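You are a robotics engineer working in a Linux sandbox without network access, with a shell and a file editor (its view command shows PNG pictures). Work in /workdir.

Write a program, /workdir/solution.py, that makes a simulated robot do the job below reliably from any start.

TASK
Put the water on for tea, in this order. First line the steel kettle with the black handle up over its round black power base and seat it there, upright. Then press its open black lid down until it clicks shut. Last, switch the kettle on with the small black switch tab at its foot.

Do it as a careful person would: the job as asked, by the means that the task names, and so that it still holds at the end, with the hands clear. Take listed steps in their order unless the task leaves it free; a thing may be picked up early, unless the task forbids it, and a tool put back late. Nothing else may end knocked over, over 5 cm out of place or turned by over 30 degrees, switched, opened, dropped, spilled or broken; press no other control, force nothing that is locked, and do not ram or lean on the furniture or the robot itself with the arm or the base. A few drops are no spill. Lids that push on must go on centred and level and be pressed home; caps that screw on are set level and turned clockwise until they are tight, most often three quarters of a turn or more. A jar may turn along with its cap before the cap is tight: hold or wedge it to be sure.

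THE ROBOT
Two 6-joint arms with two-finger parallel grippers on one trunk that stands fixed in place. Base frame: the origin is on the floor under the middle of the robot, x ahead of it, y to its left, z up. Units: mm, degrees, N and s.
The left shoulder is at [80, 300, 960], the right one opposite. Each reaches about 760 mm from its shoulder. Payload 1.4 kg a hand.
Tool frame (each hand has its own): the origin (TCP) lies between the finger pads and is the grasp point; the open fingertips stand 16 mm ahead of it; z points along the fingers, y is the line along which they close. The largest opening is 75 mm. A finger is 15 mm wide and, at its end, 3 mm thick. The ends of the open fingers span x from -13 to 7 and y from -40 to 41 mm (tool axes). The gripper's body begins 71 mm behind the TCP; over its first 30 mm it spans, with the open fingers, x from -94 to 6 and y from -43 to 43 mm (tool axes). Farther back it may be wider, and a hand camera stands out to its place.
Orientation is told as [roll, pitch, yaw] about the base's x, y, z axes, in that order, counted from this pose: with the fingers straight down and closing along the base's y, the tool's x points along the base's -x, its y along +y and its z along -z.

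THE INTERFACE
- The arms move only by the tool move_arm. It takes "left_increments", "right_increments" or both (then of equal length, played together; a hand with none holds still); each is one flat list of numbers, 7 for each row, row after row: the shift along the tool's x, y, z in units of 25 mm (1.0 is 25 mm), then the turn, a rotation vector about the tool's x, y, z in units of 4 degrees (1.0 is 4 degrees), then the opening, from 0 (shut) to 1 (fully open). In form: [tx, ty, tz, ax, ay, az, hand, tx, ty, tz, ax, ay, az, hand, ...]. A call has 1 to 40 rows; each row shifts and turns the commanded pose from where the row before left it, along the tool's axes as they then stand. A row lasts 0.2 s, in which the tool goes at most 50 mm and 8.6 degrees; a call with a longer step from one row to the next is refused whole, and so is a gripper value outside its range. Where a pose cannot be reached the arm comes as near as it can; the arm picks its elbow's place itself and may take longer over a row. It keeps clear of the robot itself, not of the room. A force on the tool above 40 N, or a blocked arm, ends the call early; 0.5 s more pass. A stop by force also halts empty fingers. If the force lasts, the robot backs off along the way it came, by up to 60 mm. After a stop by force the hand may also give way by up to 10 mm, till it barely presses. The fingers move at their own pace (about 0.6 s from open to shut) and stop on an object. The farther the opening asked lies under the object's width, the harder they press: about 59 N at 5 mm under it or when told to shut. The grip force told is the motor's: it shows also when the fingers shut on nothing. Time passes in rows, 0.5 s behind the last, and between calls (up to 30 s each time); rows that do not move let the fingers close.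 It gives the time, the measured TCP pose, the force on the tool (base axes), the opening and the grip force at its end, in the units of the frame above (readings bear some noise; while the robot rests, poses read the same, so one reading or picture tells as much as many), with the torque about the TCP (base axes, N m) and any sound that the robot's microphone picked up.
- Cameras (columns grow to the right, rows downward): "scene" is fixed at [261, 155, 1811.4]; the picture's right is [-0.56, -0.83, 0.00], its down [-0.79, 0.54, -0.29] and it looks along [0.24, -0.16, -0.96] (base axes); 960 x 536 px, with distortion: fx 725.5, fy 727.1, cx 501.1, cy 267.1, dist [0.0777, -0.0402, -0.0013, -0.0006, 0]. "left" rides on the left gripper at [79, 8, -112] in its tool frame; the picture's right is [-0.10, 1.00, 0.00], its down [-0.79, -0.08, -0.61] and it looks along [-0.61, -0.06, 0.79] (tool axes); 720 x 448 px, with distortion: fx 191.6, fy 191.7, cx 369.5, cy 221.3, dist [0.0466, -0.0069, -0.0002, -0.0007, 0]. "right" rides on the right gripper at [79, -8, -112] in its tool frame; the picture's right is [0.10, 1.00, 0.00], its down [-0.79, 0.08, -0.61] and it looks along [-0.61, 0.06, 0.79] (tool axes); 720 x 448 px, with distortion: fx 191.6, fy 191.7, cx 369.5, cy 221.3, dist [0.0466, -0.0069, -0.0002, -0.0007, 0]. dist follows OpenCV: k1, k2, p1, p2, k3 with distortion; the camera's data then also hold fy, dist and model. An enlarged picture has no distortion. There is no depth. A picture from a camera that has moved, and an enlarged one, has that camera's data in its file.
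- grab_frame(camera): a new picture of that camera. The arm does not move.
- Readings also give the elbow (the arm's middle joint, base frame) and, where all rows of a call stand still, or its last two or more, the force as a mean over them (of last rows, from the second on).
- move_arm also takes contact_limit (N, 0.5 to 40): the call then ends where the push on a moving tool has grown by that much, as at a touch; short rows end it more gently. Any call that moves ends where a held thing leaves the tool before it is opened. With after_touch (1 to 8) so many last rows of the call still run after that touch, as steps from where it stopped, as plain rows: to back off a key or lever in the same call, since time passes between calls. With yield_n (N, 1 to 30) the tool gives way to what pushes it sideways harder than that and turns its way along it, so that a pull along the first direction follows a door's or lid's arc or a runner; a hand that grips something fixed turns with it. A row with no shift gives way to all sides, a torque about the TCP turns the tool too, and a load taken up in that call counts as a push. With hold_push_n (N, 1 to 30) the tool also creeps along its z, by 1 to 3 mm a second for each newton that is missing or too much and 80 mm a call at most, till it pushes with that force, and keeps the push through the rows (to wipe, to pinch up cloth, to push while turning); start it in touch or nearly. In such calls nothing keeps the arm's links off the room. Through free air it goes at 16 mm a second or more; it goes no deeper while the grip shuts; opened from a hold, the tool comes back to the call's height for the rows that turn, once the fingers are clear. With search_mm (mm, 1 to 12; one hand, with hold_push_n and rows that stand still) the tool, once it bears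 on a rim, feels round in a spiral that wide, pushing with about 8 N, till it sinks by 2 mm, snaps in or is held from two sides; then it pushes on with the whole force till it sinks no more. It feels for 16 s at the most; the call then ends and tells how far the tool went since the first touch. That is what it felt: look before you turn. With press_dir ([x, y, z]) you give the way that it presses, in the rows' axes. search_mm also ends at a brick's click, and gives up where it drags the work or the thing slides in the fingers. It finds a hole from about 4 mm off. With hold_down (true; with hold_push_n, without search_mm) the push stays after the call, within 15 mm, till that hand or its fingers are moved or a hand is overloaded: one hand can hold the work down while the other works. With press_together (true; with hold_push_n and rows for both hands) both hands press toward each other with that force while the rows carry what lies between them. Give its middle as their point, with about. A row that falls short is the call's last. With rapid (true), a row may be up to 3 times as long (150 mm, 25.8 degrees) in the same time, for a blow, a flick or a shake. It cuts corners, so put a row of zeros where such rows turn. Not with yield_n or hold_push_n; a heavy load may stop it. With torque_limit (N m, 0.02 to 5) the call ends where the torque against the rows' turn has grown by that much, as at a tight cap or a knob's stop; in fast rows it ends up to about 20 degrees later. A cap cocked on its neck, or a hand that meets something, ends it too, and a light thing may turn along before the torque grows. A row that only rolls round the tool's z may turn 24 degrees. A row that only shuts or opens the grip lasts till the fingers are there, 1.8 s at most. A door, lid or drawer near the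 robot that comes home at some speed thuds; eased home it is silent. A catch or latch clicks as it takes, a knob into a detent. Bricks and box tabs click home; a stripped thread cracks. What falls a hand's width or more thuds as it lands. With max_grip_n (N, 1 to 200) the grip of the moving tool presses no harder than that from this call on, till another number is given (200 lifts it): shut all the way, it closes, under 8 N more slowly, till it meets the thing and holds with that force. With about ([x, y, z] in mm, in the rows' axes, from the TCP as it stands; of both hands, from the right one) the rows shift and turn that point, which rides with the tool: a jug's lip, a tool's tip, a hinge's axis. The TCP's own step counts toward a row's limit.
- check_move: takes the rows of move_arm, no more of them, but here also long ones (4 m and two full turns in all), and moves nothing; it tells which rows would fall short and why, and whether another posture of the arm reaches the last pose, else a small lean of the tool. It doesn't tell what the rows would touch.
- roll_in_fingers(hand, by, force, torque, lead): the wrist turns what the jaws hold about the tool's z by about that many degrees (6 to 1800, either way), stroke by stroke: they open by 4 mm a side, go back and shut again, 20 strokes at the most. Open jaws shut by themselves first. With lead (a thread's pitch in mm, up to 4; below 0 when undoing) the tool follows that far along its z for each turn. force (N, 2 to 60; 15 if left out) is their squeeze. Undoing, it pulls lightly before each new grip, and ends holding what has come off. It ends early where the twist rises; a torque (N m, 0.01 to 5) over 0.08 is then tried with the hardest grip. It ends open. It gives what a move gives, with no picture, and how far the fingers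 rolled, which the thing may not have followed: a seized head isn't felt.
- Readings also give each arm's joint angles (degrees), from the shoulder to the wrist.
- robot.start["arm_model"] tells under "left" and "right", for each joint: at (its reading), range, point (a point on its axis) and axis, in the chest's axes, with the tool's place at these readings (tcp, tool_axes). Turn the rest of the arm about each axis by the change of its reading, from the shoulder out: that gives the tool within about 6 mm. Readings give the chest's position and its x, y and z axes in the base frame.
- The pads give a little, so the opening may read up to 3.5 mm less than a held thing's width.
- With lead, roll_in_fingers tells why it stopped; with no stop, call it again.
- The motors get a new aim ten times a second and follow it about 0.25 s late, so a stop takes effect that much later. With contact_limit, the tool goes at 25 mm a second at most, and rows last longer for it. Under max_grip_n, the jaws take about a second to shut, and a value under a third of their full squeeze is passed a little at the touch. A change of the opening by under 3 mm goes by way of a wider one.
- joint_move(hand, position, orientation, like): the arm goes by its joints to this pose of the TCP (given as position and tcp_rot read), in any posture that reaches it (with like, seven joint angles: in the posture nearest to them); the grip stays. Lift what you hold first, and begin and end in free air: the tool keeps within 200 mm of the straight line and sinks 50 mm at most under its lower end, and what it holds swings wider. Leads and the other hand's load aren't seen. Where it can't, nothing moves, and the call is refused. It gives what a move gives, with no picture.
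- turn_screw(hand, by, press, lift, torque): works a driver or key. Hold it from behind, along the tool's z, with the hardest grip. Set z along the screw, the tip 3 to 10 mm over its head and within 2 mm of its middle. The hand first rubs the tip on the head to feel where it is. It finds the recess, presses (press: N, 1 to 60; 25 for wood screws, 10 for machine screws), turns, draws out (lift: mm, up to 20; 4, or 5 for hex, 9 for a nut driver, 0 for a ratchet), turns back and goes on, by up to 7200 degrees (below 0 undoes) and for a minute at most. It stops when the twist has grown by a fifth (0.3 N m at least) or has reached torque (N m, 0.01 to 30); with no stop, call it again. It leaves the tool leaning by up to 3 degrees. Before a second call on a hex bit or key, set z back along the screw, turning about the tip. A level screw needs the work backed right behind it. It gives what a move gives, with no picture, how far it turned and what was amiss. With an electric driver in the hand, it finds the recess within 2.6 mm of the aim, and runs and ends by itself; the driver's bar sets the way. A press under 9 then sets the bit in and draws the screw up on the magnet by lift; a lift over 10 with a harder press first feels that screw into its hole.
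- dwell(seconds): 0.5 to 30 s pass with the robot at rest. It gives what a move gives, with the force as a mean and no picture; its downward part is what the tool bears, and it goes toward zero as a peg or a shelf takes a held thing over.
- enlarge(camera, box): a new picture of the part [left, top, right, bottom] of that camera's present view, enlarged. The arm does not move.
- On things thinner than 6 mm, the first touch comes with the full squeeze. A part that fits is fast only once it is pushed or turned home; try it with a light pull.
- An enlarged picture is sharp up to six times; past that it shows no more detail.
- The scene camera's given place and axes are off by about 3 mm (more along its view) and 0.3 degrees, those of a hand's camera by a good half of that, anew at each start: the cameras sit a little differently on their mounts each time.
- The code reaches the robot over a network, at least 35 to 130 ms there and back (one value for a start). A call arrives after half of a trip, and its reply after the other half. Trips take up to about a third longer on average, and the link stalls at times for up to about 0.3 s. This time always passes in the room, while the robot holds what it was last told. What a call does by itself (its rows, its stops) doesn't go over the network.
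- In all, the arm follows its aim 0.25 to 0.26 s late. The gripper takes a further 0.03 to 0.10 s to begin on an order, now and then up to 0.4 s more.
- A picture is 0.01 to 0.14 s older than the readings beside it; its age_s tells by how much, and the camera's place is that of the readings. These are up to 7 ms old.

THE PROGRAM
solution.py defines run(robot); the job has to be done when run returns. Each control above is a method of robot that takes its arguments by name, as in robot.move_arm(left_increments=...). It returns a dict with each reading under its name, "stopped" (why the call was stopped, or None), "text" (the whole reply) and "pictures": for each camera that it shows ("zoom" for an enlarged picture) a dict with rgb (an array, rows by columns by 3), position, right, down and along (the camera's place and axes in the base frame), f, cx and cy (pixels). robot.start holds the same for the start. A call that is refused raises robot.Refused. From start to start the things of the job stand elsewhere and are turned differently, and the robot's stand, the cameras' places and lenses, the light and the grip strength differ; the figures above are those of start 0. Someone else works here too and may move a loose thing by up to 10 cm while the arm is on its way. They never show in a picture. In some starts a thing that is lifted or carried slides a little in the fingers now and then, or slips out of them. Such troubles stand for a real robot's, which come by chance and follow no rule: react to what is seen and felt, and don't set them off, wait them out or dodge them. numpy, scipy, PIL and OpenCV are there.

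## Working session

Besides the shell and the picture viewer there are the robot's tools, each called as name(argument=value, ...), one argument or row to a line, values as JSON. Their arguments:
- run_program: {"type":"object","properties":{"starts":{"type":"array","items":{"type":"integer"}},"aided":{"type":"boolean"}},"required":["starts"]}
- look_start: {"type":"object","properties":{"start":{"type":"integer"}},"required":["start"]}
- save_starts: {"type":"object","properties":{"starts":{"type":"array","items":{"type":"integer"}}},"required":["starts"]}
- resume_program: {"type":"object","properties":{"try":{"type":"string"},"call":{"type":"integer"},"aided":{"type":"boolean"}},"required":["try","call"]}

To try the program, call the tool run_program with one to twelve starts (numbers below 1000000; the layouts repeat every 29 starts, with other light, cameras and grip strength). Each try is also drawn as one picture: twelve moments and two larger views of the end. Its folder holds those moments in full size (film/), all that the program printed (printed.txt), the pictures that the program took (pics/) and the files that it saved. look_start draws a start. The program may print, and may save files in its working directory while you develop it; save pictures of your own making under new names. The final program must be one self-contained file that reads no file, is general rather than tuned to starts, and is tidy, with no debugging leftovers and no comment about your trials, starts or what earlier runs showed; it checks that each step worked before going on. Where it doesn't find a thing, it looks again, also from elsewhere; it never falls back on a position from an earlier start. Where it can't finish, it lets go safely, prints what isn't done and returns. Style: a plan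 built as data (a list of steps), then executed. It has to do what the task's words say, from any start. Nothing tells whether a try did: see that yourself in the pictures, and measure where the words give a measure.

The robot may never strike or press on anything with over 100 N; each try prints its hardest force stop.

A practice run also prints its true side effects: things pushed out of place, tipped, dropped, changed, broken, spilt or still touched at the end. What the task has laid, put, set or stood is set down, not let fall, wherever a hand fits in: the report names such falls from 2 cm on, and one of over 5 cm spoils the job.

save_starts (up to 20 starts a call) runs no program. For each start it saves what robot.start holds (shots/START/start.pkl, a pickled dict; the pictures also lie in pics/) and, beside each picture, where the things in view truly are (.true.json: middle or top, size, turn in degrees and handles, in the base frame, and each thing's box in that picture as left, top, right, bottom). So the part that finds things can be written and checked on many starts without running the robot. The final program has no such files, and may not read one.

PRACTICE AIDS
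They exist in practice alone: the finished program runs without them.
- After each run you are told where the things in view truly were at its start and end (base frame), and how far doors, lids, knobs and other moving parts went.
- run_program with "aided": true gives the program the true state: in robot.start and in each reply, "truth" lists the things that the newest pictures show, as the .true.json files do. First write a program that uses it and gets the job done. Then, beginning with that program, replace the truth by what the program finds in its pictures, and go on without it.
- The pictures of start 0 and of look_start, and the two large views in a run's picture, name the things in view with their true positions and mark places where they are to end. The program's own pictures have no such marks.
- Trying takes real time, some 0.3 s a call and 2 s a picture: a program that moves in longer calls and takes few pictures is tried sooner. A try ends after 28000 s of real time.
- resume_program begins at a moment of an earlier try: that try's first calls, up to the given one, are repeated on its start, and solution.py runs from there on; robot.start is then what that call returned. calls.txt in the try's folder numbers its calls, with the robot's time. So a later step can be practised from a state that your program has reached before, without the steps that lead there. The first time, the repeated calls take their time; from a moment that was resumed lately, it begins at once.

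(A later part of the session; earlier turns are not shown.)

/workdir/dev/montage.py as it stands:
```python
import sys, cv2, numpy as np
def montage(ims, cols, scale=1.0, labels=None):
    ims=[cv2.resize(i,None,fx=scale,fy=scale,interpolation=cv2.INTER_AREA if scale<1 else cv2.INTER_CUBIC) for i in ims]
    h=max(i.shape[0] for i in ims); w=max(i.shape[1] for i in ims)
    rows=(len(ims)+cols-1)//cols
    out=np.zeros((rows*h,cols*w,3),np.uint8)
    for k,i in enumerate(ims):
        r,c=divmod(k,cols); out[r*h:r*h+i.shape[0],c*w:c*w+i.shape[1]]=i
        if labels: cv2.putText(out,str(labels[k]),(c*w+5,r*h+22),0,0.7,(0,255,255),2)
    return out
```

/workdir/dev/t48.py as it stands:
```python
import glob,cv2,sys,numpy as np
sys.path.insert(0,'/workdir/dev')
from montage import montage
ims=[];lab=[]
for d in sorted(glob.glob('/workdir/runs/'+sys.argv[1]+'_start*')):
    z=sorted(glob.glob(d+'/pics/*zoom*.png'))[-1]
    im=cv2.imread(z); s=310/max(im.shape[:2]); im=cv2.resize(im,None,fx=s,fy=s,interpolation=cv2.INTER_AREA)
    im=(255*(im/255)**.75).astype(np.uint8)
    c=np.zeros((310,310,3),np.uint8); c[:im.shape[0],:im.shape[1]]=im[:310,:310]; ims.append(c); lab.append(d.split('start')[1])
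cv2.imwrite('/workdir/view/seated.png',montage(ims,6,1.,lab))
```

View /workdir/view/seated.png

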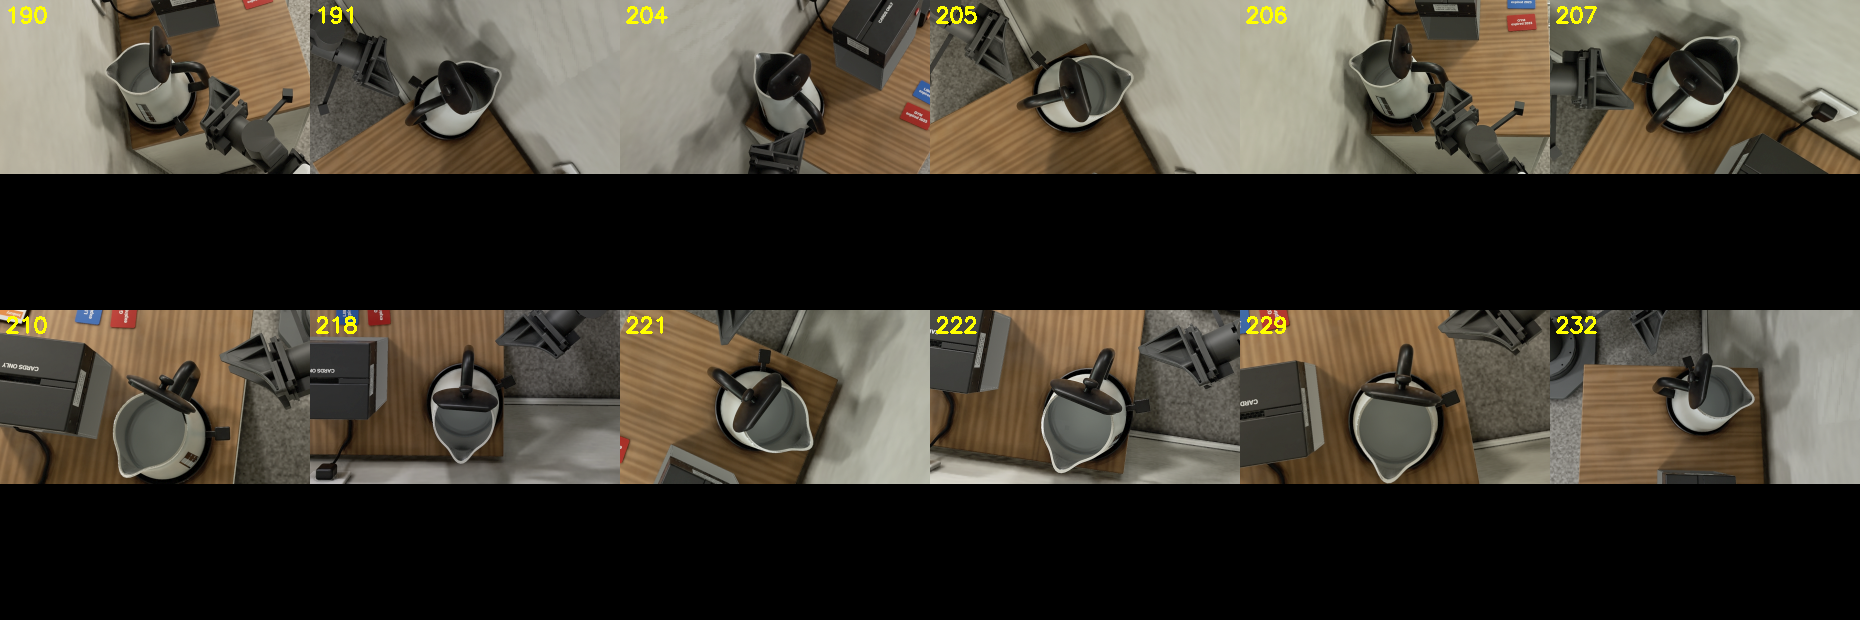

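View /workdir/runs/078_start190/film.png

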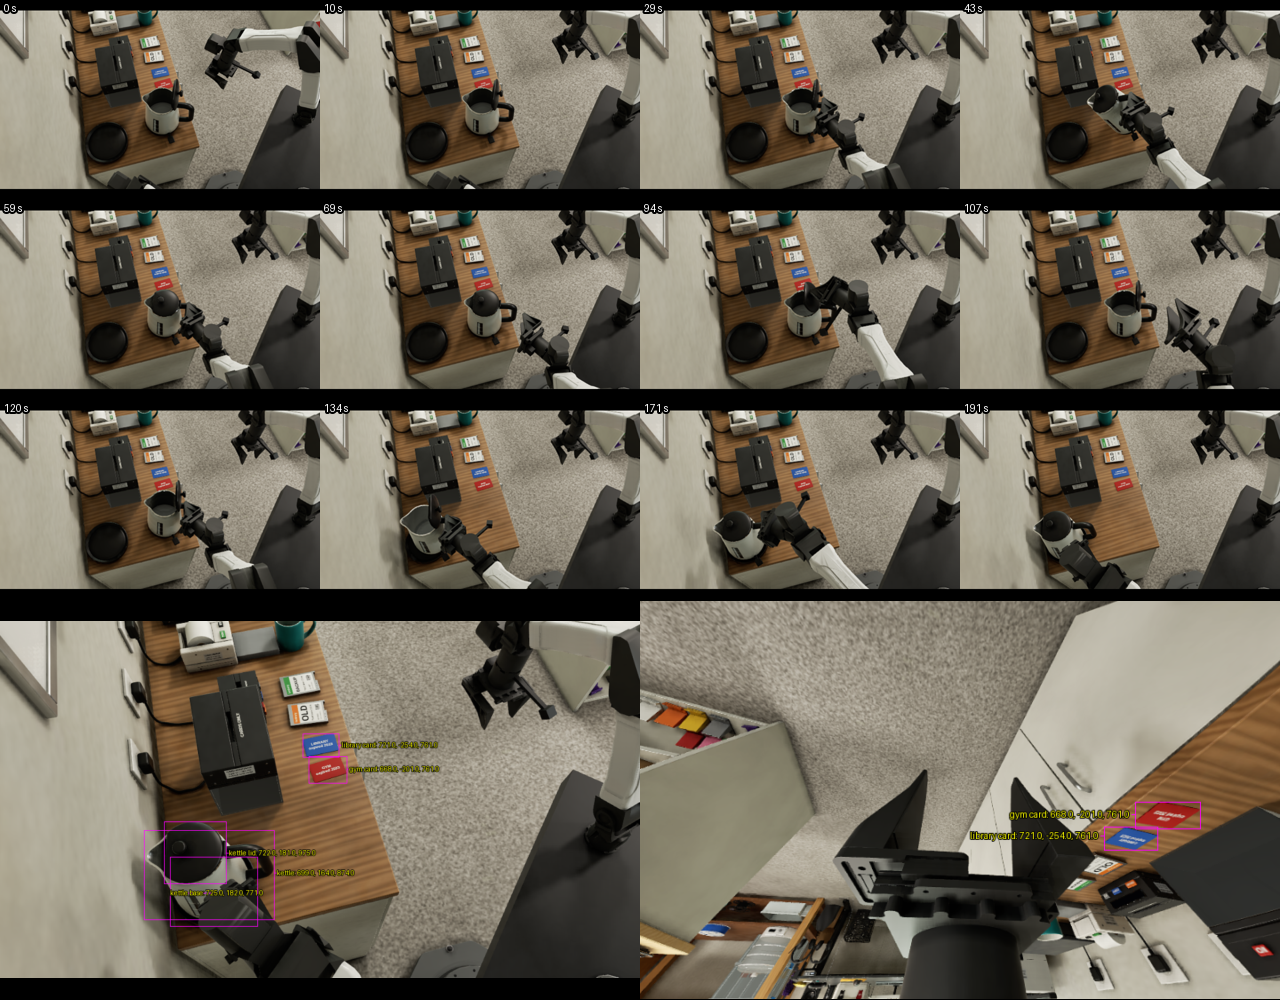

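run_program(
  starts=[107,108,109,110,112,114,115,136,137,138,139,140],
)

```text
start 107: the program ran to its end; ended at 89 s after 108 calls; force stops 0; side effects: none; picture: runs/079_start107/film.png
truly, at the start (base frame, mm): kettle middle [516.0, -42.0, 858.0], turned 157.0 degrees; kettle base top [660.0, 190.0, 777.0], turned -45.0 degrees; kettle lid middle [496.0, -34.0, 1016.0], turned to 81.8 degrees (shut 0.0, open 82.0); kettle switch middle [532.0, 56.0, 782.0], turned to 0.0 degrees (shut 0.0, open 14.0); kettle base middle [660.0, 190.0, 771.0], turned 45.0 degrees; gym card middle [676.0, -209.0, 761.0], turned -130.0 degrees; library card middle [729.0, -262.0, 761.0], turned -135.0 degrees; old drive middle [799.0, -318.0, 765.0], turned -50.0 degrees; card shredder power button middle [822.0, -182.0, 930.0], slid to -0.0 (shut 0.0, open 2.0)
truly, at the end (base frame, mm): kettle middle [637.0, 171.0, 874.0], turned -145.0 degrees; kettle base top [660.0, 190.0, 777.0], turned -45.0 degrees; kettle lid middle [660.0, 187.0, 975.0], turned to -0.0 degrees (shut 0.0, open 82.0); kettle switch middle [563.0, 236.0, 789.0], turned to 14.0 degrees (shut 0.0, open 14.0); kettle base middle [660.0, 190.0, 771.0], turned 45.0 degrees; gym card middle [676.0, -209.0, 761.0], turned -130.0 degrees; library card middle [729.0, -262.0, 761.0], turned -135.0 degrees
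truly, parts that move: kettle lid turns from 0 (shut) to 82 (open) degrees: 81.8 at the start, -0 to 82 on the way, -0 at the end; kettle switch turns from 0 (shut) to 14 (open) degrees: 0 at the start, 0 to 14 on the way, 14 at the end; card shredder power button slides from 0 (shut) to 2 (open) mm: -0 at the start, -0 to -0 on the way, -0 at the end
The kettle is on its base, shut and switched on.

start 108: the program ran to its end; ended at 96 s after 112 calls; force stops 0; side effects: none; picture: runs/079_start108/film.png
truly, at the start (base frame, mm): kettle middle [517.0, 44.0, 858.0], turned -134.0 degrees; kettle base top [754.0, 129.0, 777.0], turned 43.0 degrees; kettle lid middle [502.0, 28.0, 1016.0], turned to 81.8 degrees (shut 0.0, open 82.0); kettle switch middle [431.0, 95.0, 782.0], turned to 0.0 degrees (shut 0.0, open 14.0); gym card middle [652.0, -115.0, 761.0], turned -130.0 degrees; library card middle [705.0, -168.0, 761.0], turned -135.0 degrees; kettle base middle [754.0, 129.0, 771.0], turned 133.0 degrees
truly, at the end (base frame, mm): kettle middle [726.0, 110.0, 874.0], turned -147.0 degrees; kettle lid middle [750.0, 125.0, 975.0], turned to -0.0 degrees (shut 0.0, open 82.0); kettle switch middle [655.0, 178.0, 789.0], turned to 14.0 degrees (shut 0.0, open 14.0); kettle base middle [754.0, 129.0, 771.0], turned 133.0 degrees; card shredder middle [870.0, -49.0, 860.0], turned -45.0 degrees
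truly, parts that move: kettle lid turns from 0 (shut) to 82 (open) degrees: 81.8 at the start, -0 to 81.9 on the way, -0 at the end; kettle switch turns from 0 (shut) to 14 (open) degrees: 0 at the start, 0 to 14 on the way, 14 at the end; card shredder power button slides from 0 (shut) to 2 (open) mm: -0 at the start, -0 to -0 on the way, -0 at the end
The kettle is on its base, shut and switched on.

start 109: the program ran to its end; ended at 99 s after 119 calls; force stops 0; side effects: none; picture: runs/079_start109/film.png
truly, at the start (base frame, mm): kettle middle [576.0, -65.0, 858.0], turned -132.0 degrees; kettle base top [735.0, 151.0, 777.0], turned 135.0 degrees; kettle lid middle [562.0, -81.0, 1016.0], turned to 81.8 degrees (shut 0.0, open 82.0); kettle switch middle [489.0, -18.0, 782.0], turned to 0.0 degrees (shut 0.0, open 14.0); gym card middle [669.0, -202.0, 761.0], turned -130.0 degrees; library card middle [722.0, -255.0, 761.0], turned -135.0 degrees; kettle base middle [735.0, 151.0, 771.0], turned -136.0 degrees; old drive middle [799.0, -318.0, 765.0], turned -50.0 degrees; card shredder power button middle [822.0, -182.0, 930.0], slid to -0.0 (shut 0.0, open 2.0)
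truly, at the end (base frame, mm): kettle middle [706.0, 131.0, 874.0], turned -147.0 degrees; kettle lid middle [730.0, 146.0, 975.0], turned to -0.0 degrees (shut 0.0, open 82.0); kettle switch middle [634.0, 198.0, 789.0], turned to 14.0 degrees (shut 0.0, open 14.0); kettle base middle [735.0, 151.0, 771.0], turned -136.0 degrees; gym card middle [669.0, -202.0, 761.0], turned -130.0 degrees; card shredder middle [834.0, -85.0, 860.0], turned -45.0 degrees; library card middle [722.0, -255.0, 761.0], turned -135.0 degrees
truly, parts that move: kettle lid turns from 0 (shut) to 82 (open) degrees: 81.8 at the start, -0 to 81.9 on the way, -0 at the end; kettle switch turns from 0 (shut) to 14 (open) degrees: 0 at the start, 0 to 14 on the way, 14 at the end; card shredder power button slides from 0 (shut) to 2 (open) mm: -0 at the start, -0 to -0 on the way, -0 at the end; drive dock erase button slides from 0 (shut) to 2 (open) mm: -0 at the start, -0 to -0 on the way, -0 at the end
The kettle is on its base, shut and switched on.

start 110: the program ran to its end; ended at 89 s after 111 calls; force stops 0; side effects: none; picture: runs/079_start110/film.png
truly, at the start (base frame, mm): kettle middle [506.0, -25.0, 858.0], turned -153.0 degrees; kettle base top [705.0, 146.0, 777.0], turned -143.0 degrees; kettle lid middle [487.0, -36.0, 1016.0], turned to 81.8 degrees (shut 0.0, open 82.0); kettle switch middle [442.0, 50.0, 782.0], turned to 0.0 degrees (shut 0.0, open 14.0); gym card middle [607.0, -141.0, 761.0], turned -130.0 degrees; library card middle [660.0, -194.0, 761.0], turned -135.0 degrees; kettle base middle [705.0, 146.0, 771.0], turned -53.0 degrees; card shredder power button middle [822.0, -182.0, 930.0], slid to -0.0 (shut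 0.0, open 2.0)
truly, at the end (base frame, mm): kettle middle [677.0, 130.0, 874.0], turned -149.0 degrees; kettle lid middle [701.0, 144.0, 975.0], turned to -0.0 degrees (shut 0.0, open 82.0); kettle switch middle [607.0, 199.0, 789.0], turned to 14.0 degrees (shut 0.0, open 14.0); kettle base middle [705.0, 146.0, 771.0], turned -53.0 degrees; library card middle [660.0, -194.0, 761.0], turned -135.0 degrees; gym card middle [607.0, -141.0, 761.0], turned -130.0 degrees
truly, parts that move: kettle lid turns from 0 (shut) to 82 (open) degrees: 81.8 at the start, -0 to 81.9 on the way, -0 at the end; kettle switch turns from 0 (shut) to 14 (open) degrees: 0 at the start, 0 to 14 on the way, 14 at the end; card shredder power button slides from 0 (shut) to 2 (open) mm: -0 at the start, -0 to -0 on the way, -0 at the end
The kettle is on its base, shut and switched on.

start 112: the program ran to its end; ended at 100 s after 116 calls; force stops 0; side effects: none; picture: runs/079_start112/film.png
truly, at the start (base frame, mm): kettle middle [490.0, -82.0, 858.0], turned -135.0 degrees; kettle base top [631.0, 143.0, 777.0], turned -109.0 degrees; kettle lid middle [475.0, -98.0, 1016.0], turned to 81.8 degrees (shut 0.0, open 82.0); kettle switch middle [405.0, -31.0, 782.0], turned to 0.0 degrees (shut 0.0, open 14.0); gym card middle [608.0, -212.0, 761.0], turned -130.0 degrees; library card middle [661.0, -265.0, 761.0], turned -135.0 degrees; kettle base middle [631.0, 143.0, 771.0], turned -20.0 degrees; old drive middle [728.0, -318.0, 765.0], turned -50.0 degrees; card shredder power button middle [752.0, -182.0, 930.0], slid to -0.0 (shut 0.0, open 2.0); card shredder middle [764.0, -85.0, 860.0], turned -45.0 degrees; backup drive middle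 [799.0, -389.0, 765.0], turned -45.0 degrees
truly, at the end (base frame, mm): kettle middle [603.0, 126.0, 874.0], turned -150.0 degrees; kettle lid middle [627.0, 140.0, 975.0], turned to -0.0 degrees (shut 0.0, open 82.0); kettle switch middle [535.0, 197.0, 789.0], turned to 14.0 degrees (shut 0.0, open 14.0); kettle base middle [631.0, 143.0, 771.0], turned -19.0 degrees; gym card middle [608.0, -212.0, 761.0], turned -130.0 degrees; library card middle [661.0, -265.0, 761.0], turned -135.0 degrees; old drive middle [728.0, -318.0, 765.0], turned -50.0 degrees; card shredder middle [764.0, -85.0, 860.0], turned -45.0 degrees
truly, parts that move: kettle lid turns from 0 (shut) to 82 (open) degrees: 81.8 at the start, -0 to 81.9 on the way, -0 at the end; kettle switch turns from 0 (shut) to 14 (open) degrees: 0 at the start, 0 to 14 on the way, 14 at the end; card shredder power button slides from 0 (shut) to 2 (open) mm: -0 at the start, -0 to -0 on the way, -0 at the end; drive dock erase button slides from 0 (shut) to 2 (open) mm: -0 at the start, -0 to -0 on the way, -0 at the end
The kettle is on its base, shut and switched on.

start 114: the program ran to its end; ended at 95 s after 114 calls; force stops 0; side effects: none; picture: runs/079_start114/film.png
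truly, at the start (base frame, mm): kettle middle [525.0, -98.0, 858.0], turned -142.0 degrees; kettle base top [657.0, 151.0, 777.0], turned -160.0 degrees; kettle lid middle [508.0, -112.0, 1016.0], turned to 81.8 degrees (shut 0.0, open 82.0); kettle switch middle [446.0, -37.0, 782.0], turned to 0.0 degrees (shut 0.0, open 14.0); gym card middle [643.0, -170.0, 761.0], turned -130.0 degrees; kettle base middle [657.0, 151.0, 771.0], turned -70.0 degrees; library card middle [696.0, -223.0, 761.0], turned -135.0 degrees; old drive middle [764.0, -354.0, 765.0], turned -50.0 degrees; card shredder power button middle [787.0, -217.0, 930.0], slid to -0.0 (shut 0.0, open 2.0); card shredder middle [799.0, -120.0, 860.0], turned -45.0 degrees
truly, at the end (base frame, mm): kettle middle [629.0, 134.0, 874.0], turned -148.0 degrees; kettle lid middle [653.0, 148.0, 975.0], turned to -0.0 degrees (shut 0.0, open 82.0); kettle switch middle [558.0, 202.0, 789.0], turned to 14.0 degrees (shut 0.0, open 14.0); kettle base middle [657.0, 151.0, 771.0], turned -70.0 degrees; gym card middle [643.0, -170.0, 761.0], turned -130.0 degrees; library card middle [696.0, -223.0, 761.0], turned -135.0 degrees; old drive middle [764.0, -354.0, 765.0], turned -50.0 degrees
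truly, parts that move: kettle lid turns from 0 (shut) to 82 (open) degrees: 81.8 at the start, -0 to 81.9 on the way, -0 at the end; kettle switch turns from 0 (shut) to 14 (open) degrees: 0 at the start, 0 to 14 on the way, 14 at the end; card shredder power button slides from 0 (shut) to 2 (open) mm: -0 at the start, -0 to -0 on the way, -0 at the end; drive dock erase button slides from 0 (shut) to 2 (open) mm: -0 at the start, -0 to -0 on the way, -0 at the end
The kettle is on its base, shut and switched on.

start 115: the program ran to its end; ended at 90 s after 116 calls; force stops 0; side effects: none; picture: runs/079_start115/film.png
truly, at the start (base frame, mm): kettle middle [471.0, 5.0, 858.0], turned 167.0 degrees; kettle base top [665.0, 195.0, 777.0], turned -151.0 degrees; kettle lid middle [449.0, 9.0, 1016.0], turned to 81.8 degrees (shut 0.0, open 82.0); kettle switch middle [469.0, 105.0, 782.0], turned to 0.0 degrees (shut 0.0, open 14.0); gym card middle [587.0, -120.0, 761.0], turned -130.0 degrees; library card middle [640.0, -173.0, 761.0], turned -135.0 degrees; kettle base middle [665.0, 195.0, 771.0], turned -61.0 degrees; old drive middle [764.0, -283.0, 765.0], turned -50.0 degrees; card shredder power button middle [787.0, -146.0, 930.0], slid to -0.0 (shut 0.0, open 2.0)
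truly, at the end (base frame, mm): kettle middle [641.0, 176.0, 874.0], turned -144.0 degrees; kettle lid middle [664.0, 192.0, 975.0], turned to -0.0 degrees (shut 0.0, open 82.0); kettle switch middle [565.0, 239.0, 789.0], turned to 14.0 degrees (shut 0.0, open 14.0); kettle base middle [665.0, 195.0, 771.0], turned -61.0 degrees; library card middle [640.0, -173.0, 761.0], turned -135.0 degrees; gym card middle [587.0, -120.0, 761.0], turned -130.0 degrees; card shredder middle [799.0, -49.0, 860.0], turned -45.0 degrees
truly, parts that move: kettle lid turns from 0 (shut) to 82 (open) degrees: 81.8 at the start, -0 to 81.9 on the way, -0 at the end; kettle switch turns from 0 (shut) to 14 (open) degrees: 0 at the start, 0 to 14 on the way, 14 at the end; card shredder power button slides from 0 (shut) to 2 (open) mm: -0 at the start, -0 to -0 on the way, -0 at the end
The kettle is on its base, shut and switched on.

start 136: the program ran to its end; ended at 92 s after 104 calls; force stops 0; side effects: none; picture: runs/079_start136/film.png
truly, at the start (base frame, mm): kettle middle [516.0, -42.0, 858.0], turned 157.0 degrees; kettle base top [660.0, 190.0, 777.0], turned -45.0 degrees; kettle lid middle [496.0, -34.0, 1016.0], turned to 81.8 degrees (shut 0.0, open 82.0); kettle switch middle [532.0, 56.0, 782.0], turned to 0.0 degrees (shut 0.0, open 14.0); kettle base middle [660.0, 190.0, 771.0], turned 45.0 degrees; gym card middle [676.0, -209.0, 761.0], turned -130.0 degrees; library card middle [729.0, -262.0, 761.0], turned -135.0 degrees; old drive middle [799.0, -318.0, 765.0], turned -50.0 degrees; card shredder power button middle [822.0, -182.0, 930.0], slid to -0.0 (shut 0.0, open 2.0)
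truly, at the end (base frame, mm): kettle middle [637.0, 171.0, 874.0], turned -145.0 degrees; kettle lid middle [660.0, 187.0, 975.0], turned to -0.0 degrees (shut 0.0, open 82.0); kettle switch middle [563.0, 236.0, 789.0], turned to 14.0 degrees (shut 0.0, open 14.0); kettle base middle [660.0, 190.0, 771.0], turned 45.0 degrees; gym card middle [676.0, -209.0, 761.0], turned -130.0 degrees; library card middle [729.0, -262.0, 761.0], turned -135.0 degrees
truly, parts that move: kettle lid turns from 0 (shut) to 82 (open) degrees: 81.8 at the start, -0 to 82 on the way, -0 at the end; kettle switch turns from 0 (shut) to 14 (open) degrees: 0 at the start, 0 to 14 on the way, 14 at the end; card shredder power button slides from 0 (shut) to 2 (open) mm: -0 at the start, -0 to -0 on the way, -0 at the end
The kettle is on its base, shut and switched on.

start 137: the program ran to its end; ended at 110 s after 122 calls; force stops 0; side effects: none; picture: runs/079_start137/film.png
truly, at the start (base frame, mm): kettle middle [517.0, 44.0, 858.0], turned -134.0 degrees; kettle base top [754.0, 129.0, 777.0], turned 43.0 degrees; kettle lid middle [502.0, 28.0, 1016.0], turned to 81.8 degrees (shut 0.0, open 82.0); kettle switch middle [431.0, 95.0, 782.0], turned to 0.0 degrees (shut 0.0, open 14.0); gym card middle [652.0, -115.0, 761.0], turned -130.0 degrees; library card middle [705.0, -168.0, 761.0], turned -135.0 degrees; kettle base middle [754.0, 129.0, 771.0], turned 133.0 degrees
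truly, at the end (base frame, mm): kettle middle [727.0, 111.0, 874.0], turned -148.0 degrees; kettle lid middle [751.0, 125.0, 975.0], turned to -0.0 degrees (shut 0.0, open 82.0); kettle switch middle [657.0, 180.0, 789.0], turned to 14.0 degrees (shut 0.0, open 14.0); kettle base middle [754.0, 129.0, 771.0], turned 133.0 degrees; card shredder middle [870.0, -49.0, 860.0], turned -45.0 degrees
truly, parts that move: kettle lid turns from 0 (shut) to 82 (open) degrees: 81.8 at the start, -0 to 81.9 on the way, -0 at the end; kettle switch turns from 0 (shut) to 14 (open) degrees: 0 at the start, 0 to 14 on the way, 14 at the end; card shredder power button slides from 0 (shut) to 2 (open) mm: -0 at the start, -0 to -0 on the way, -0 at the end
The kettle is on its base, shut and switched on.

start 138: the program ran to its end; ended at 92 s after 111 calls; force stops 0; side effects: none; picture: runs/079_start138/film.png
truly, at the start (base frame, mm): kettle middle [576.0, -65.0, 858.0], turned -132.0 degrees; kettle base top [735.0, 151.0, 777.0], turned 135.0 degrees; kettle lid middle [562.0, -81.0, 1016.0], turned to 81.8 degrees (shut 0.0, open 82.0); kettle switch middle [489.0, -18.0, 782.0], turned to 0.0 degrees (shut 0.0, open 14.0); gym card middle [669.0, -202.0, 761.0], turned -130.0 degrees; library card middle [722.0, -255.0, 761.0], turned -135.0 degrees; kettle base middle [735.0, 151.0, 771.0], turned -136.0 degrees; old drive middle [799.0, -318.0, 765.0], turned -50.0 degrees; card shredder power button middle [822.0, -182.0, 930.0], slid to -0.0 (shut 0.0, open 2.0)
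truly, at the end (base frame, mm): kettle middle [707.0, 131.0, 874.0], turned -147.0 degrees; kettle lid middle [730.0, 146.0, 975.0], turned to -0.0 degrees (shut 0.0, open 82.0); kettle switch middle [635.0, 199.0, 789.0], turned to 14.0 degrees (shut 0.0, open 14.0); kettle base middle [735.0, 151.0, 771.0], turned -136.0 degrees; gym card middle [669.0, -202.0, 761.0], turned -130.0 degrees; card shredder middle [834.0, -85.0, 860.0], turned -45.0 degrees; library card middle [722.0, -255.0, 761.0], turned -135.0 degrees
truly, parts that move: kettle lid turns from 0 (shut) to 82 (open) degrees: 81.8 at the start, -0 to 81.9 on the way, -0 at the end; kettle switch turns from 0 (shut) to 14 (open) degrees: 0 at the start, 0 to 14 on the way, 14 at the end; card shredder power button slides from 0 (shut) to 2 (open) mm: -0 at the start, -0 to -0 on the way, -0 at the end; drive dock erase button slides from 0 (shut) to 2 (open) mm: -0 at the start, -0 to -0 on the way, -0 at the end
The kettle is on its base, shut and switched on.

start 139: the program ran to its end; ended at 102 s after 128 calls; force stops 0; side effects: none; picture: runs/079_start139/film.png
truly, at the start (base frame, mm): kettle middle [506.0, -25.0, 858.0], turned -153.0 degrees; kettle base top [705.0, 146.0, 777.0], turned -143.0 degrees; kettle lid middle [487.0, -36.0, 1016.0], turned to 81.8 degrees (shut 0.0, open 82.0); kettle switch middle [442.0, 50.0, 782.0], turned to 0.0 degrees (shut 0.0, open 14.0); gym card middle [607.0, -141.0, 761.0], turned -130.0 degrees; library card middle [660.0, -194.0, 761.0], turned -135.0 degrees; kettle base middle [705.0, 146.0, 771.0], turned -53.0 degrees; old drive middle [799.0, -318.0, 765.0], turned -50.0 degrees; card shredder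 power button middle [822.0, -182.0, 930.0], slid to -0.0 (shut 0.0, open 2.0)
truly, at the end (base frame, mm): kettle middle [680.0, 130.0, 874.0], turned -148.0 degrees; kettle lid middle [704.0, 145.0, 975.0], turned to -0.0 degrees (shut 0.0, open 82.0); kettle switch middle [609.0, 199.0, 789.0], turned to 14.0 degrees (shut 0.0, open 14.0); kettle base middle [705.0, 146.0, 771.0], turned -53.0 degrees; library card middle [660.0, -194.0, 761.0], turned -135.0 degrees; gym card middle [607.0, -141.0, 761.0], turned -130.0 degrees; card shredder middle [834.0, -85.0, 860.0], turned -45.0 degrees
truly, parts that move: kettle lid turns from 0 (shut) to 82 (open) degrees: 81.8 at the start, -0 to 82 on the way, -0 at the end; kettle switch turns from 0 (shut) to 14 (open) degrees: 0 at the start, 0 to 14 on the way, 14 at the end; card shredder power button slides from 0 (shut) to 2 (open) mm: -0 at the start, -0 to -0 on the way, -0 at the end
The kettle is on its base, shut and switched on.

start 140: the program ran to its end; ended at 101 s after 115 calls; force stops 0; side effects: none; picture: runs/079_start140/film.png
truly, at the start (base frame, mm): kettle middle [595.0, 11.0, 858.0], turned -164.0 degrees; kettle base top [769.0, 191.0, 777.0], turned 42.0 degrees; kettle lid middle [574.0, 5.0, 1016.0], turned to 81.8 degrees (shut 0.0, open 82.0); kettle switch middle [545.0, 97.0, 782.0], turned to 0.0 degrees (shut 0.0, open 14.0); gym card middle [683.0, -146.0, 761.0], turned -130.0 degrees; library card middle [736.0, -199.0, 761.0], turned -135.0 degrees; kettle base middle [769.0, 191.0, 771.0], turned 132.0 degrees
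truly, at the end (base frame, mm): kettle middle [744.0, 172.0, 874.0], turned -142.0 degrees; kettle lid middle [766.0, 189.0, 975.0], turned to -0.0 degrees (shut 0.0, open 82.0); kettle switch middle [667.0, 234.0, 789.0], turned to 14.0 degrees (shut 0.0, open 14.0); kettle base middle [769.0, 191.0, 771.0], turned 132.0 degrees
truly, parts that move: kettle lid turns from 0 (shut) to 82 (open) degrees: 81.8 at the start, -0 to 81.9 on the way, -0 at the end; kettle switch turns from 0 (shut) to 14 (open) degrees: 0 at the start, 0 to 14 on the way, 14 at the end; card shredder power button slides from 0 (shut) to 2 (open) mm: -0 at the start, -0 to -0 on the way, -0 at the end
The kettle is on its base, shut and switched on.
```

run_program(
  starts=[5001,12346,77777,240013,333331,418207,502119,640005,713842,800021,905560,987654],
)

```text
start 5001: the program ran to its end; ended at 90 s after 108 calls; force stops 0; side effects: none; picture: runs/080_start5001/film.png
truly, at the start (base frame, mm): kettle middle [547.0, -68.0, 858.0], turned -135.0 degrees; kettle base top [682.0, 150.0, 777.0], turned 148.0 degrees; kettle lid middle [532.0, -84.0, 1016.0], turned to 81.8 degrees (shut 0.0, open 82.0); kettle switch middle [462.0, -17.0, 782.0], turned to 0.0 degrees (shut 0.0, open 14.0); gym card middle [665.0, -198.0, 761.0], turned -130.0 degrees; kettle base middle [682.0, 150.0, 771.0], turned -122.0 degrees; library card middle [718.0, -251.0, 761.0], turned -135.0 degrees; old drive middle [799.0, -318.0, 765.0], turned -50.0 degrees; card shredder power button middle [822.0, -182.0, 930.0], slid to -0.0 (shut 0.0, open 2.0)
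truly, at the end (base frame, mm): kettle middle [652.0, 131.0, 874.0], turned -147.0 degrees; kettle lid middle [676.0, 146.0, 975.0], turned to -0.0 degrees (shut 0.0, open 82.0); kettle switch middle [581.0, 199.0, 789.0], turned to 14.0 degrees (shut 0.0, open 14.0); kettle base middle [682.0, 150.0, 771.0], turned -122.0 degrees; gym card middle [665.0, -198.0, 761.0], turned -130.0 degrees; library card middle [718.0, -251.0, 761.0], turned -135.0 degrees
truly, parts that move: kettle lid turns from 0 (shut) to 82 (open) degrees: 81.8 at the start, -0 to 81.8 on the way, -0 at the end; kettle switch turns from 0 (shut) to 14 (open) degrees: 0 at the start, 0 to 14 on the way, 14 at the end; card shredder power button slides from 0 (shut) to 2 (open) mm: -0 at the start, -0 to -0 on the way, -0 at the end; drive dock erase button slides from 0 (shut) to 2 (open) mm: -0 at the start, -0 to -0 on the way, -0 at the end
The kettle is on its base, shut and switched on.

start 12346: the program ran to its end; ended at 92 s after 113 calls; force stops 0; side effects: none; picture: runs/080_start12346/film.png
truly, at the start (base frame, mm): kettle middle [517.0, 44.0, 858.0], turned -134.0 degrees; kettle base top [754.0, 129.0, 777.0], turned 43.0 degrees; kettle lid middle [502.0, 28.0, 1016.0], turned to 81.8 degrees (shut 0.0, open 82.0); kettle switch middle [431.0, 95.0, 782.0], turned to 0.0 degrees (shut 0.0, open 14.0); gym card middle [652.0, -115.0, 761.0], turned -130.0 degrees; library card middle [705.0, -168.0, 761.0], turned -135.0 degrees; kettle base middle [754.0, 129.0, 771.0], turned 133.0 degrees
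truly, at the end (base frame, mm): kettle middle [727.0, 111.0, 874.0], turned -148.0 degrees; kettle lid middle [751.0, 126.0, 975.0], turned to -0.0 degrees (shut 0.0, open 82.0); kettle switch middle [656.0, 179.0, 789.0], turned to 14.0 degrees (shut 0.0, open 14.0); kettle base middle [754.0, 129.0, 771.0], turned 133.0 degrees; card shredder middle [870.0, -49.0, 860.0], turned -45.0 degrees; gym card middle [652.0, -115.0, 761.0], turned -130.0 degrees
truly, parts that move: kettle lid turns from 0 (shut) to 82 (open) degrees: 81.8 at the start, -0 to 81.9 on the way, -0 at the end; kettle switch turns from 0 (shut) to 14 (open) degrees: 0 at the start, 0 to 14 on the way, 14 at the end; card shredder power button slides from 0 (shut) to 2 (open) mm: -0 at the start, -0 to -0 on the way, -0 at the end; drive dock erase button slides from 0 (shut) to 2 (open) mm: -0 at the start, -0 to -0 on the way, -0 at the end
The kettle is on its base, shut and switched on.

start 77777: the program ran to its end; ended at 97 s after 113 calls; force stops 0; side effects: none; picture: runs/080_start77777/film.png
truly, at the start (base frame, mm): kettle middle [471.0, 5.0, 858.0], turned 167.0 degrees; kettle base top [665.0, 195.0, 777.0], turned -151.0 degrees; kettle lid middle [449.0, 9.0, 1016.0], turned to 81.8 degrees (shut 0.0, open 82.0); kettle switch middle [469.0, 105.0, 782.0], turned to 0.0 degrees (shut 0.0, open 14.0); gym card middle [587.0, -120.0, 761.0], turned -130.0 degrees; library card middle [640.0, -173.0, 761.0], turned -135.0 degrees; kettle base middle [665.0, 195.0, 771.0], turned -61.0 degrees; old drive middle [764.0, -283.0, 765.0], turned -50.0 degrees; card shredder power button middle [787.0, -146.0, 930.0], slid to -0.0 (shut 0.0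, open 2.0)
truly, at the end (base frame, mm): kettle middle [639.0, 173.0, 874.0], turned -144.0 degrees; kettle lid middle [663.0, 189.0, 975.0], turned to -0.0 degrees (shut 0.0, open 82.0); kettle switch middle [565.0, 237.0, 789.0], turned to 14.0 degrees (shut 0.0, open 14.0); kettle base middle [665.0, 195.0, 771.0], turned -61.0 degrees; library card middle [640.0, -173.0, 761.0], turned -135.0 degrees; gym card middle [587.0, -120.0, 761.0], turned -130.0 degrees; card shredder middle [799.0, -49.0, 860.0], turned -45.0 degrees
truly, parts that move: kettle lid turns from 0 (shut) to 82 (open) degrees: 81.8 at the start, -0 to 81.9 on the way, -0 at the end; kettle switch turns from 0 (shut) to 14 (open) degrees: 0 at the start, 0 to 14 on the way, 14 at the end; card shredder power button slides from 0 (shut) to 2 (open) mm: -0 at the start, -0 to -0 on the way, -0 at the end
The kettle is on its base, shut and switched on.

start 240013: the program ran to its end; ended at 92 s after 107 calls; force stops 0; side effects: none; picture: runs/080_start240013/film.png
truly, at the start (base frame, mm): kettle middle [538.0, 5.0, 858.0], turned -131.0 degrees; kettle base top [680.0, 243.0, 777.0], turned 129.0 degrees; kettle lid middle [524.0, -12.0, 1016.0], turned to 81.8 degrees (shut 0.0, open 82.0); kettle switch middle [449.0, 50.0, 782.0], turned to 0.0 degrees (shut 0.0, open 14.0); kettle base middle [680.0, 243.0, 771.0], turned -141.0 degrees; gym card middle [675.0, -138.0, 761.0], turned -130.0 degrees; library card middle [728.0, -191.0, 761.0], turned -135.0 degrees; old drive middle [799.0, -247.0, 765.0], turned -50.0 degrees
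truly, at the end (base frame, mm): kettle middle [656.0, 221.0, 874.0], turned -139.0 degrees; kettle lid middle [678.0, 238.0, 975.0], turned to -0.0 degrees (shut 0.0, open 82.0); kettle switch middle [576.0, 277.0, 789.0], turned to 14.0 degrees (shut 0.0, open 14.0); kettle base middle [679.0, 243.0, 771.0], turned -141.0 degrees
truly, parts that move: kettle lid turns from 0 (shut) to 82 (open) degrees: 81.8 at the start, -0 to 82 on the way, -0 at the end; kettle switch turns from 0 (shut) to 14 (open) degrees: 0 at the start, 0 to 14 on the way, 14 at the end; card shredder power button slides from 0 (shut) to 2 (open) mm: -0 at the start, -0 to -0 on the way, -0 at the end
The kettle is on its base, shut and switched on.

start 333331: the program ran to its end; ended at 103 s after 119 calls; force stops 0; side effects: none; picture: runs/080_start333331/film.png
truly, at the start (base frame, mm): kettle middle [587.0, 16.0, 858.0], turned -138.0 degrees; kettle base top [720.0, 215.0, 777.0], turned -139.0 degrees; kettle lid middle [571.0, 1.0, 1016.0], turned to 81.8 degrees (shut 0.0, open 82.0); kettle switch middle [504.0, 72.0, 782.0], turned to 0.0 degrees (shut 0.0, open 14.0); kettle base middle [720.0, 215.0, 771.0], turned -49.0 degrees; gym card middle [701.0, -112.0, 761.0], turned -130.0 degrees; library card middle [754.0, -165.0, 761.0], turned -135.0 degrees
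truly, at the end (base frame, mm): kettle middle [695.0, 195.0, 874.0], turned -142.0 degrees; kettle lid middle [718.0, 212.0, 975.0], turned to -0.0 degrees (shut 0.0, open 82.0); kettle switch middle [618.0, 256.0, 789.0], turned to 14.0 degrees (shut 0.0, open 14.0); kettle base middle [720.0, 215.0, 771.0], turned -49.0 degrees
truly, parts that move: kettle lid turns from 0 (shut) to 82 (open) degrees: 81.8 at the start, -0 to 81.9 on the way, -0 at the end; kettle switch turns from 0 (shut) to 14 (open) degrees: 0 at the start, 0 to 14 on the way, 14 at the end; card shredder power button slides from 0 (shut) to 2 (open) mm: -0 at the start, -0 to -0 on the way, -0 at the end
The kettle is on its base, shut and switched on.

start 418207: the program ran to its end; ended at 89 s after 108 calls; force stops 0; side effects: none; picture: runs/080_start418207/film.png
truly, at the start (base frame, mm): kettle middle [525.0, -98.0, 858.0], turned -142.0 degrees; kettle base top [657.0, 151.0, 777.0], turned -160.0 degrees; kettle lid middle [508.0, -112.0, 1016.0], turned to 81.8 degrees (shut 0.0, open 82.0); kettle switch middle [446.0, -37.0, 782.0], turned to 0.0 degrees (shut 0.0, open 14.0); gym card middle [643.0, -170.0, 761.0], turned -130.0 degrees; kettle base middle [657.0, 151.0, 771.0], turned -70.0 degrees; library card middle [696.0, -223.0, 761.0], turned -135.0 degrees; old drive middle [764.0, -354.0, 765.0], turned -50.0 degrees; card shredder power button middle [787.0, -217.0, 930.0], slid to -0.0 (shut 0.0, open 2.0); card shredder middle [799.0, -120.0, 860.0], turned -45.0 degrees
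truly, at the end (base frame, mm): kettle middle [629.0, 133.0, 874.0], turned -148.0 degrees; kettle lid middle [653.0, 147.0, 975.0], turned to -0.0 degrees (shut 0.0, open 82.0); kettle switch middle [558.0, 201.0, 789.0], turned to 14.0 degrees (shut 0.0, open 14.0); kettle base middle [657.0, 151.0, 771.0], turned -70.0 degrees; gym card middle [643.0, -170.0, 761.0], turned -130.0 degrees; library card middle [696.0, -223.0, 761.0], turned -135.0 degrees; old drive middle [764.0, -354.0, 765.0], turned -50.0 degrees
truly, parts that move: kettle lid turns from 0 (shut) to 82 (open) degrees: 81.8 at the start, -0 to 81.9 on the way, -0 at the end; kettle switch turns from 0 (shut) to 14 (open) degrees: 0 at the start, 0 to 14 on the way, 14 at the end; card shredder power button slides from 0 (shut) to 2 (open) mm: -0 at the start, -0 to -0 on the way, -0 at the end; drive dock erase button slides from 0 (shut) to 2 (open) mm: -0 at the start, -0 to -0 on the way, -0 at the end
The kettle is on its base, shut and switched on.

start 502119: the program ran to its end; ended at 97 s after 121 calls; force stops 0; side effects: none; picture: runs/080_start502119/film.png
truly, at the start (base frame, mm): kettle middle [547.0, -68.0, 858.0], turned -135.0 degrees; kettle base top [682.0, 150.0, 777.0], turned 148.0 degrees; kettle lid middle [532.0, -84.0, 1016.0], turned to 81.8 degrees (shut 0.0, open 82.0); kettle switch middle [462.0, -17.0, 782.0], turned to 0.0 degrees (shut 0.0, open 14.0); gym card middle [665.0, -198.0, 761.0], turned -130.0 degrees; kettle base middle [682.0, 150.0, 771.0], turned -122.0 degrees; library card middle [718.0, -251.0, 761.0], turned -135.0 degrees; old drive middle [799.0, -318.0, 765.0], turned -50.0 degrees; card shredder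 power button middle [822.0, -182.0, 930.0], slid to -0.0 (shut 0.0, open 2.0)
truly, at the end (base frame, mm): kettle middle [656.0, 131.0, 874.0], turned -147.0 degrees; kettle lid middle [680.0, 146.0, 975.0], turned to -0.0 degrees (shut 0.0, open 82.0); kettle switch middle [584.0, 199.0, 789.0], turned to 14.0 degrees (shut 0.0, open 14.0); kettle base middle [682.0, 150.0, 771.0], turned -122.0 degrees; gym card middle [665.0, -198.0, 761.0], turned -130.0 degrees; library card middle [718.0, -251.0, 761.0], turned -135.0 degrees
truly, parts that move: kettle lid turns from 0 (shut) to 82 (open) degrees: 81.8 at the start, -0 to 81.9 on the way, -0 at the end; kettle switch turns from 0 (shut) to 14 (open) degrees: 0 at the start, 0 to 14 on the way, 14 at the end; card shredder power button slides from 0 (shut) to 2 (open) mm: -0 at the start, -0 to -0 on the way, -0 at the end; drive dock erase button slides from 0 (shut) to 2 (open) mm: -0 at the start, -0 to -0 on the way, -0 at the end
The kettle is on its base, shut and switched on.

start 640005: the program ran to its end; ended at 101 s after 123 calls; force stops 0; side effects: none; picture: runs/080_start640005/film.png
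truly, at the start (base frame, mm): kettle middle [486.0, -35.0, 858.0], turned -167.0 degrees; kettle base top [706.0, 142.0, 777.0], turned 51.0 degrees; kettle lid middle [465.0, -41.0, 1016.0], turned to 81.8 degrees (shut 0.0, open 82.0); kettle switch middle [440.0, 53.0, 782.0], turned to 0.0 degrees (shut 0.0, open 14.0); gym card middle [651.0, -162.0, 761.0], turned -130.0 degrees; library card middle [704.0, -215.0, 761.0], turned -135.0 degrees; kettle base middle [706.0, 142.0, 771.0], turned 141.0 degrees; old drive middle [764.0, -354.0, 765.0], turned -50.0 degrees; card shredder power button middle [787.0, -217.0, 930.0], slid to -0.0 (shut 0.0, open 2.0); card shredder middle [799.0, -120.0, 860.0], turned -45.0 degrees
truly, at the end (base frame, mm): kettle middle [679.0, 125.0, 874.0], turned -148.0 degrees; kettle lid middle [703.0, 139.0, 975.0], turned to -0.0 degrees (shut 0.0, open 82.0); kettle switch middle [608.0, 193.0, 789.0], turned to 14.0 degrees (shut 0.0, open 14.0); kettle base middle [706.0, 142.0, 771.0], turned 141.0 degrees; gym card middle [651.0, -162.0, 761.0], turned -130.0 degrees; old drive middle [764.0, -354.0, 765.0], turned -50.0 degrees; card shredder middle [799.0, -120.0, 860.0], turned -45.0 degrees; library card middle [704.0, -215.0, 761.0], turned -135.0 degrees
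truly, parts that move: kettle lid turns from 0 (shut) to 82 (open) degrees: 81.8 at the start, -0 to 81.8 on the way, -0 at the end; kettle switch turns from 0 (shut) to 14 (open) degrees: 0 at the start, 0 to 14 on the way, 14 at the end; card shredder power button slides from 0 (shut) to 2 (open) mm: -0 at the start, -0 to -0 on the way, -0 at the end
The kettle is on its base, shut and switched on.

start 713842: the program ran to its end; ended at 91 s after 107 calls; force stops 0; side effects: none; picture: runs/080_start713842/film.png
truly, at the start (base frame, mm): kettle middle [512.0, -93.0, 858.0], turned 141.0 degrees; kettle base top [704.0, 52.0, 777.0], turned 111.0 degrees; kettle lid middle [495.0, -79.0, 1016.0], turned to 81.8 degrees (shut 0.0, open 82.0); kettle switch middle [554.0, -2.0, 782.0], turned to 0.0 degrees (shut 0.0, open 14.0); gym card middle [622.0, -226.0, 761.0], turned -130.0 degrees; library card middle [675.0, -279.0, 761.0], turned -135.0 degrees; kettle base middle [704.0, 52.0, 771.0], turned -159.0 degrees; old drive middle [799.0, -389.0, 765.0], turned -50.0 degrees; card shredder power button middle [822.0, -252.0, 930.0], slid to -0.0 (shut 0.0, open 2.0)
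truly, at the end (base frame, mm): kettle middle [674.0, 38.0, 874.0], turned -155.0 degrees; kettle lid middle [699.0, 50.0, 975.0], turned to -0.0 degrees (shut 0.0, open 82.0); kettle switch middle [613.0, 115.0, 789.0], turned to 14.0 degrees (shut 0.0, open 14.0); kettle base middle [704.0, 52.0, 771.0], turned -159.0 degrees; gym card middle [622.0, -226.0, 761.0], turned -130.0 degrees; library card middle [675.0, -279.0, 761.0], turned -135.0 degrees; card shredder middle [834.0, -156.0, 860.0], turned -45.0 degrees
truly, parts that move: kettle lid turns from 0 (shut) to 82 (open) degrees: 81.8 at the start, -0 to 82 on the way, -0 at the end; kettle switch turns from 0 (shut) to 14 (open) degrees: 0 at the start, 0 to 14 on the way, 14 at the end; card shredder power button slides from 0 (shut) to 2 (open) mm: -0 at the start, -0 to -0 on the way, -0 at the end
The kettle is on its base, shut and switched on.

start 800021: the program ran to its end; ended at 93 s after 112 calls; force stops 0; side effects: none; picture: runs/080_start800021/film.png
truly, at the start (base frame, mm): kettle middle [525.0, -98.0, 858.0], turned -142.0 degrees; kettle base top [657.0, 151.0, 777.0], turned -160.0 degrees; kettle lid middle [508.0, -112.0, 1016.0], turned to 81.8 degrees (shut 0.0, open 82.0); kettle switch middle [446.0, -37.0, 782.0], turned to 0.0 degrees (shut 0.0, open 14.0); gym card middle [643.0, -170.0, 761.0], turned -130.0 degrees; kettle base middle [657.0, 151.0, 771.0], turned -70.0 degrees; library card middle [696.0, -223.0, 761.0], turned -135.0 degrees; card shredder middle [799.0, -120.0, 860.0], turned -45.0 degrees
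truly, at the end (base frame, mm): kettle middle [632.0, 134.0, 874.0], turned -149.0 degrees; kettle lid middle [656.0, 148.0, 975.0], turned to -0.0 degrees (shut 0.0, open 82.0); kettle switch middle [562.0, 203.0, 789.0], turned to 14.0 degrees (shut 0.0, open 14.0); kettle base middle [657.0, 151.0, 771.0], turned -70.0 degrees; gym card middle [643.0, -170.0, 761.0], turned -130.0 degrees; library card middle [696.0, -223.0, 761.0], turned -135.0 degrees; old drive middle [764.0, -354.0, 765.0], turned -50.0 degrees
truly, parts that move: kettle lid turns from 0 (shut) to 82 (open) degrees: 81.8 at the start, -0 to 82 on the way, -0 at the end; kettle switch turns from 0 (shut) to 14 (open) degrees: 0 at the start, 0 to 14 on the way, 14 at the end; card shredder power button slides from 0 (shut) to 2 (open) mm: -0 at the start, -0 to -0 on the way, -0 at the end; drive dock erase button slides from 0 (shut) to 2 (open) mm: -0 at the start, -0 to -0 on the way, -0 at the end
The kettle is on its base, shut and switched on.

start 905560: the program ran to its end; ended at 96 s after 112 calls; force stops 0; side effects: none; picture: runs/080_start905560/film.png
truly, at the start (base frame, mm): kettle middle [509.0, -57.0, 858.0], turned -135.0 degrees; kettle base top [727.0, 113.0, 777.0], turned -133.0 degrees; kettle lid middle [494.0, -73.0, 1016.0], turned to 81.8 degrees (shut 0.0, open 82.0); kettle switch middle [424.0, -6.0, 782.0], turned to 0.0 degrees (shut 0.0, open 14.0); gym card middle [626.0, -187.0, 761.0], turned -130.0 degrees; library card middle [680.0, -240.0, 761.0], turned -135.0 degrees; old drive middle [764.0, -354.0, 765.0], turned -50.0 degrees; kettle base middle [727.0, 113.0, 771.0], turned -43.0 degrees; card shredder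 power button middle [787.0, -217.0, 930.0], slid to -0.0 (shut 0.0, open 2.0); card shredder middle [799.0, -120.0, 860.0], turned -45.0 degrees
truly, at the end (base frame, mm): kettle middle [697.0, 96.0, 874.0], turned -150.0 degrees; kettle lid middle [722.0, 109.0, 975.0], turned to -0.0 degrees (shut 0.0, open 82.0); kettle switch middle [630.0, 168.0, 789.0], turned to 14.0 degrees (shut 0.0, open 14.0); kettle base middle [727.0, 113.0, 771.0], turned -43.0 degrees; gym card middle [626.0, -187.0, 761.0], turned -130.0 degrees; library card middle [680.0, -240.0, 761.0], turned -135.0 degrees; card shredder middle [799.0, -120.0, 860.0], turned -45.0 degrees; old drive middle [764.0, -354.0, 765.0], turned -50.0 degrees; card shredder plug middle [946.0, 27.0, 890.0], turned -45.0 degrees
truly, parts that move: kettle lid turns from 0 (shut) to 82 (open) degrees: 81.8 at the start, -0 to 81.9 on the way, -0 at the end; kettle switch turns from 0 (shut) to 14 (open) degrees: 0 at the start, 0 to 14 on the way, 14 at the end; card shredder power button slides from 0 (shut) to 2 (open) mm: -0 at the start, -0 to -0 on the way, -0 at the end
The kettle is on its base, shut and switched on.

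start 987654: the program ran to its end; ended at 107 s after 125 calls; force stops 0; side effects: none; picture: runs/080_start987654/film.png
truly, at the start (base frame, mm): kettle middle [494.0, -86.0, 858.0], turned -135.0 degrees; kettle base top [718.0, 118.0, 777.0], turned 172.0 degrees; kettle lid middle [479.0, -102.0, 1016.0], turned to 81.8 degrees (shut 0.0, open 82.0); kettle switch middle [409.0, -35.0, 782.0], turned to 0.0 degrees (shut 0.0, open 14.0); gym card middle [612.0, -216.0, 761.0], turned -130.0 degrees; library card middle [665.0, -269.0, 761.0], turned -135.0 degrees; kettle base middle [718.0, 118.0, 771.0], turned -98.0 degrees; old drive middle [799.0, -389.0, 765.0], turned -50.0 degrees; card shredder power button middle [822.0, -252.0, 930.0], slid to -0.0 (shut 0.0, open 2.0)
truly, at the end (base frame, mm): kettle middle [689.0, 100.0, 874.0], turned -149.0 degrees; kettle lid middle [713.0, 114.0, 975.0], turned to -0.0 degrees (shut 0.0, open 82.0); kettle switch middle [619.0, 169.0, 789.0], turned to 14.0 degrees (shut 0.0, open 14.0); kettle base middle [718.0, 118.0, 771.0], turned -98.0 degrees; gym card middle [612.0, -216.0, 761.0], turned -130.0 degrees; library card middle [665.0, -269.0, 761.0], turned -135.0 degrees
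truly, parts that move: kettle lid turns from 0 (shut) to 82 (open) degrees: 81.8 at the start, -0 to 82 on the way, -0 at the end; kettle switch turns from 0 (shut) to 14 (open) degrees: 0 at the start, 0 to 14 on the way, 14 at the end; card shredder power button slides from 0 (shut) to 2 (open) mm: -0 at the start, -0 to -0 on the way, -0 at the end
The kettle is on its base, shut and switched on.
```

```bash
cd /workdir && python3 dev/t48.py 079 && cp view/seated.png view/seated79.png && python3 dev/t48.py 080 && python3 -c "
import cv2,numpy as np
a=cv2.imread('view/seated79.png');b=cv2.imread('view/seated.png')
cv2.imwrite('view/seated_both.png',np.vstack([a[:180],a[310:490],b[:180],b[310:490]]))
s=[78,79,80,81,83,85,86,111,141,183,184,185,210,218,221,229,204,205,206,207,222,232,190,191,107,108,109,110,112,114,115,136,137,138,139,140,5001,12346,77777,240013,333331,418207,502119,640005,713842,800021,905560,987654]
print(len(s),'layouts not yet run with this version:',sorted(set(range(29))-{x%29 for x in s}))
"; cmp solution.py dev/final_v3.py && echo same; grep -n -E "open\(|truth|pickle|imwrite|import os|TODO|debug" solution.py; python3 -m pyflakes solution.py 2>&1 | head
```

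```text
48 layouts not yet run with this version: [8, 12, 14]
same
1128:    def keep_lid_open(self):
python3.13: No module named pyflakes
```

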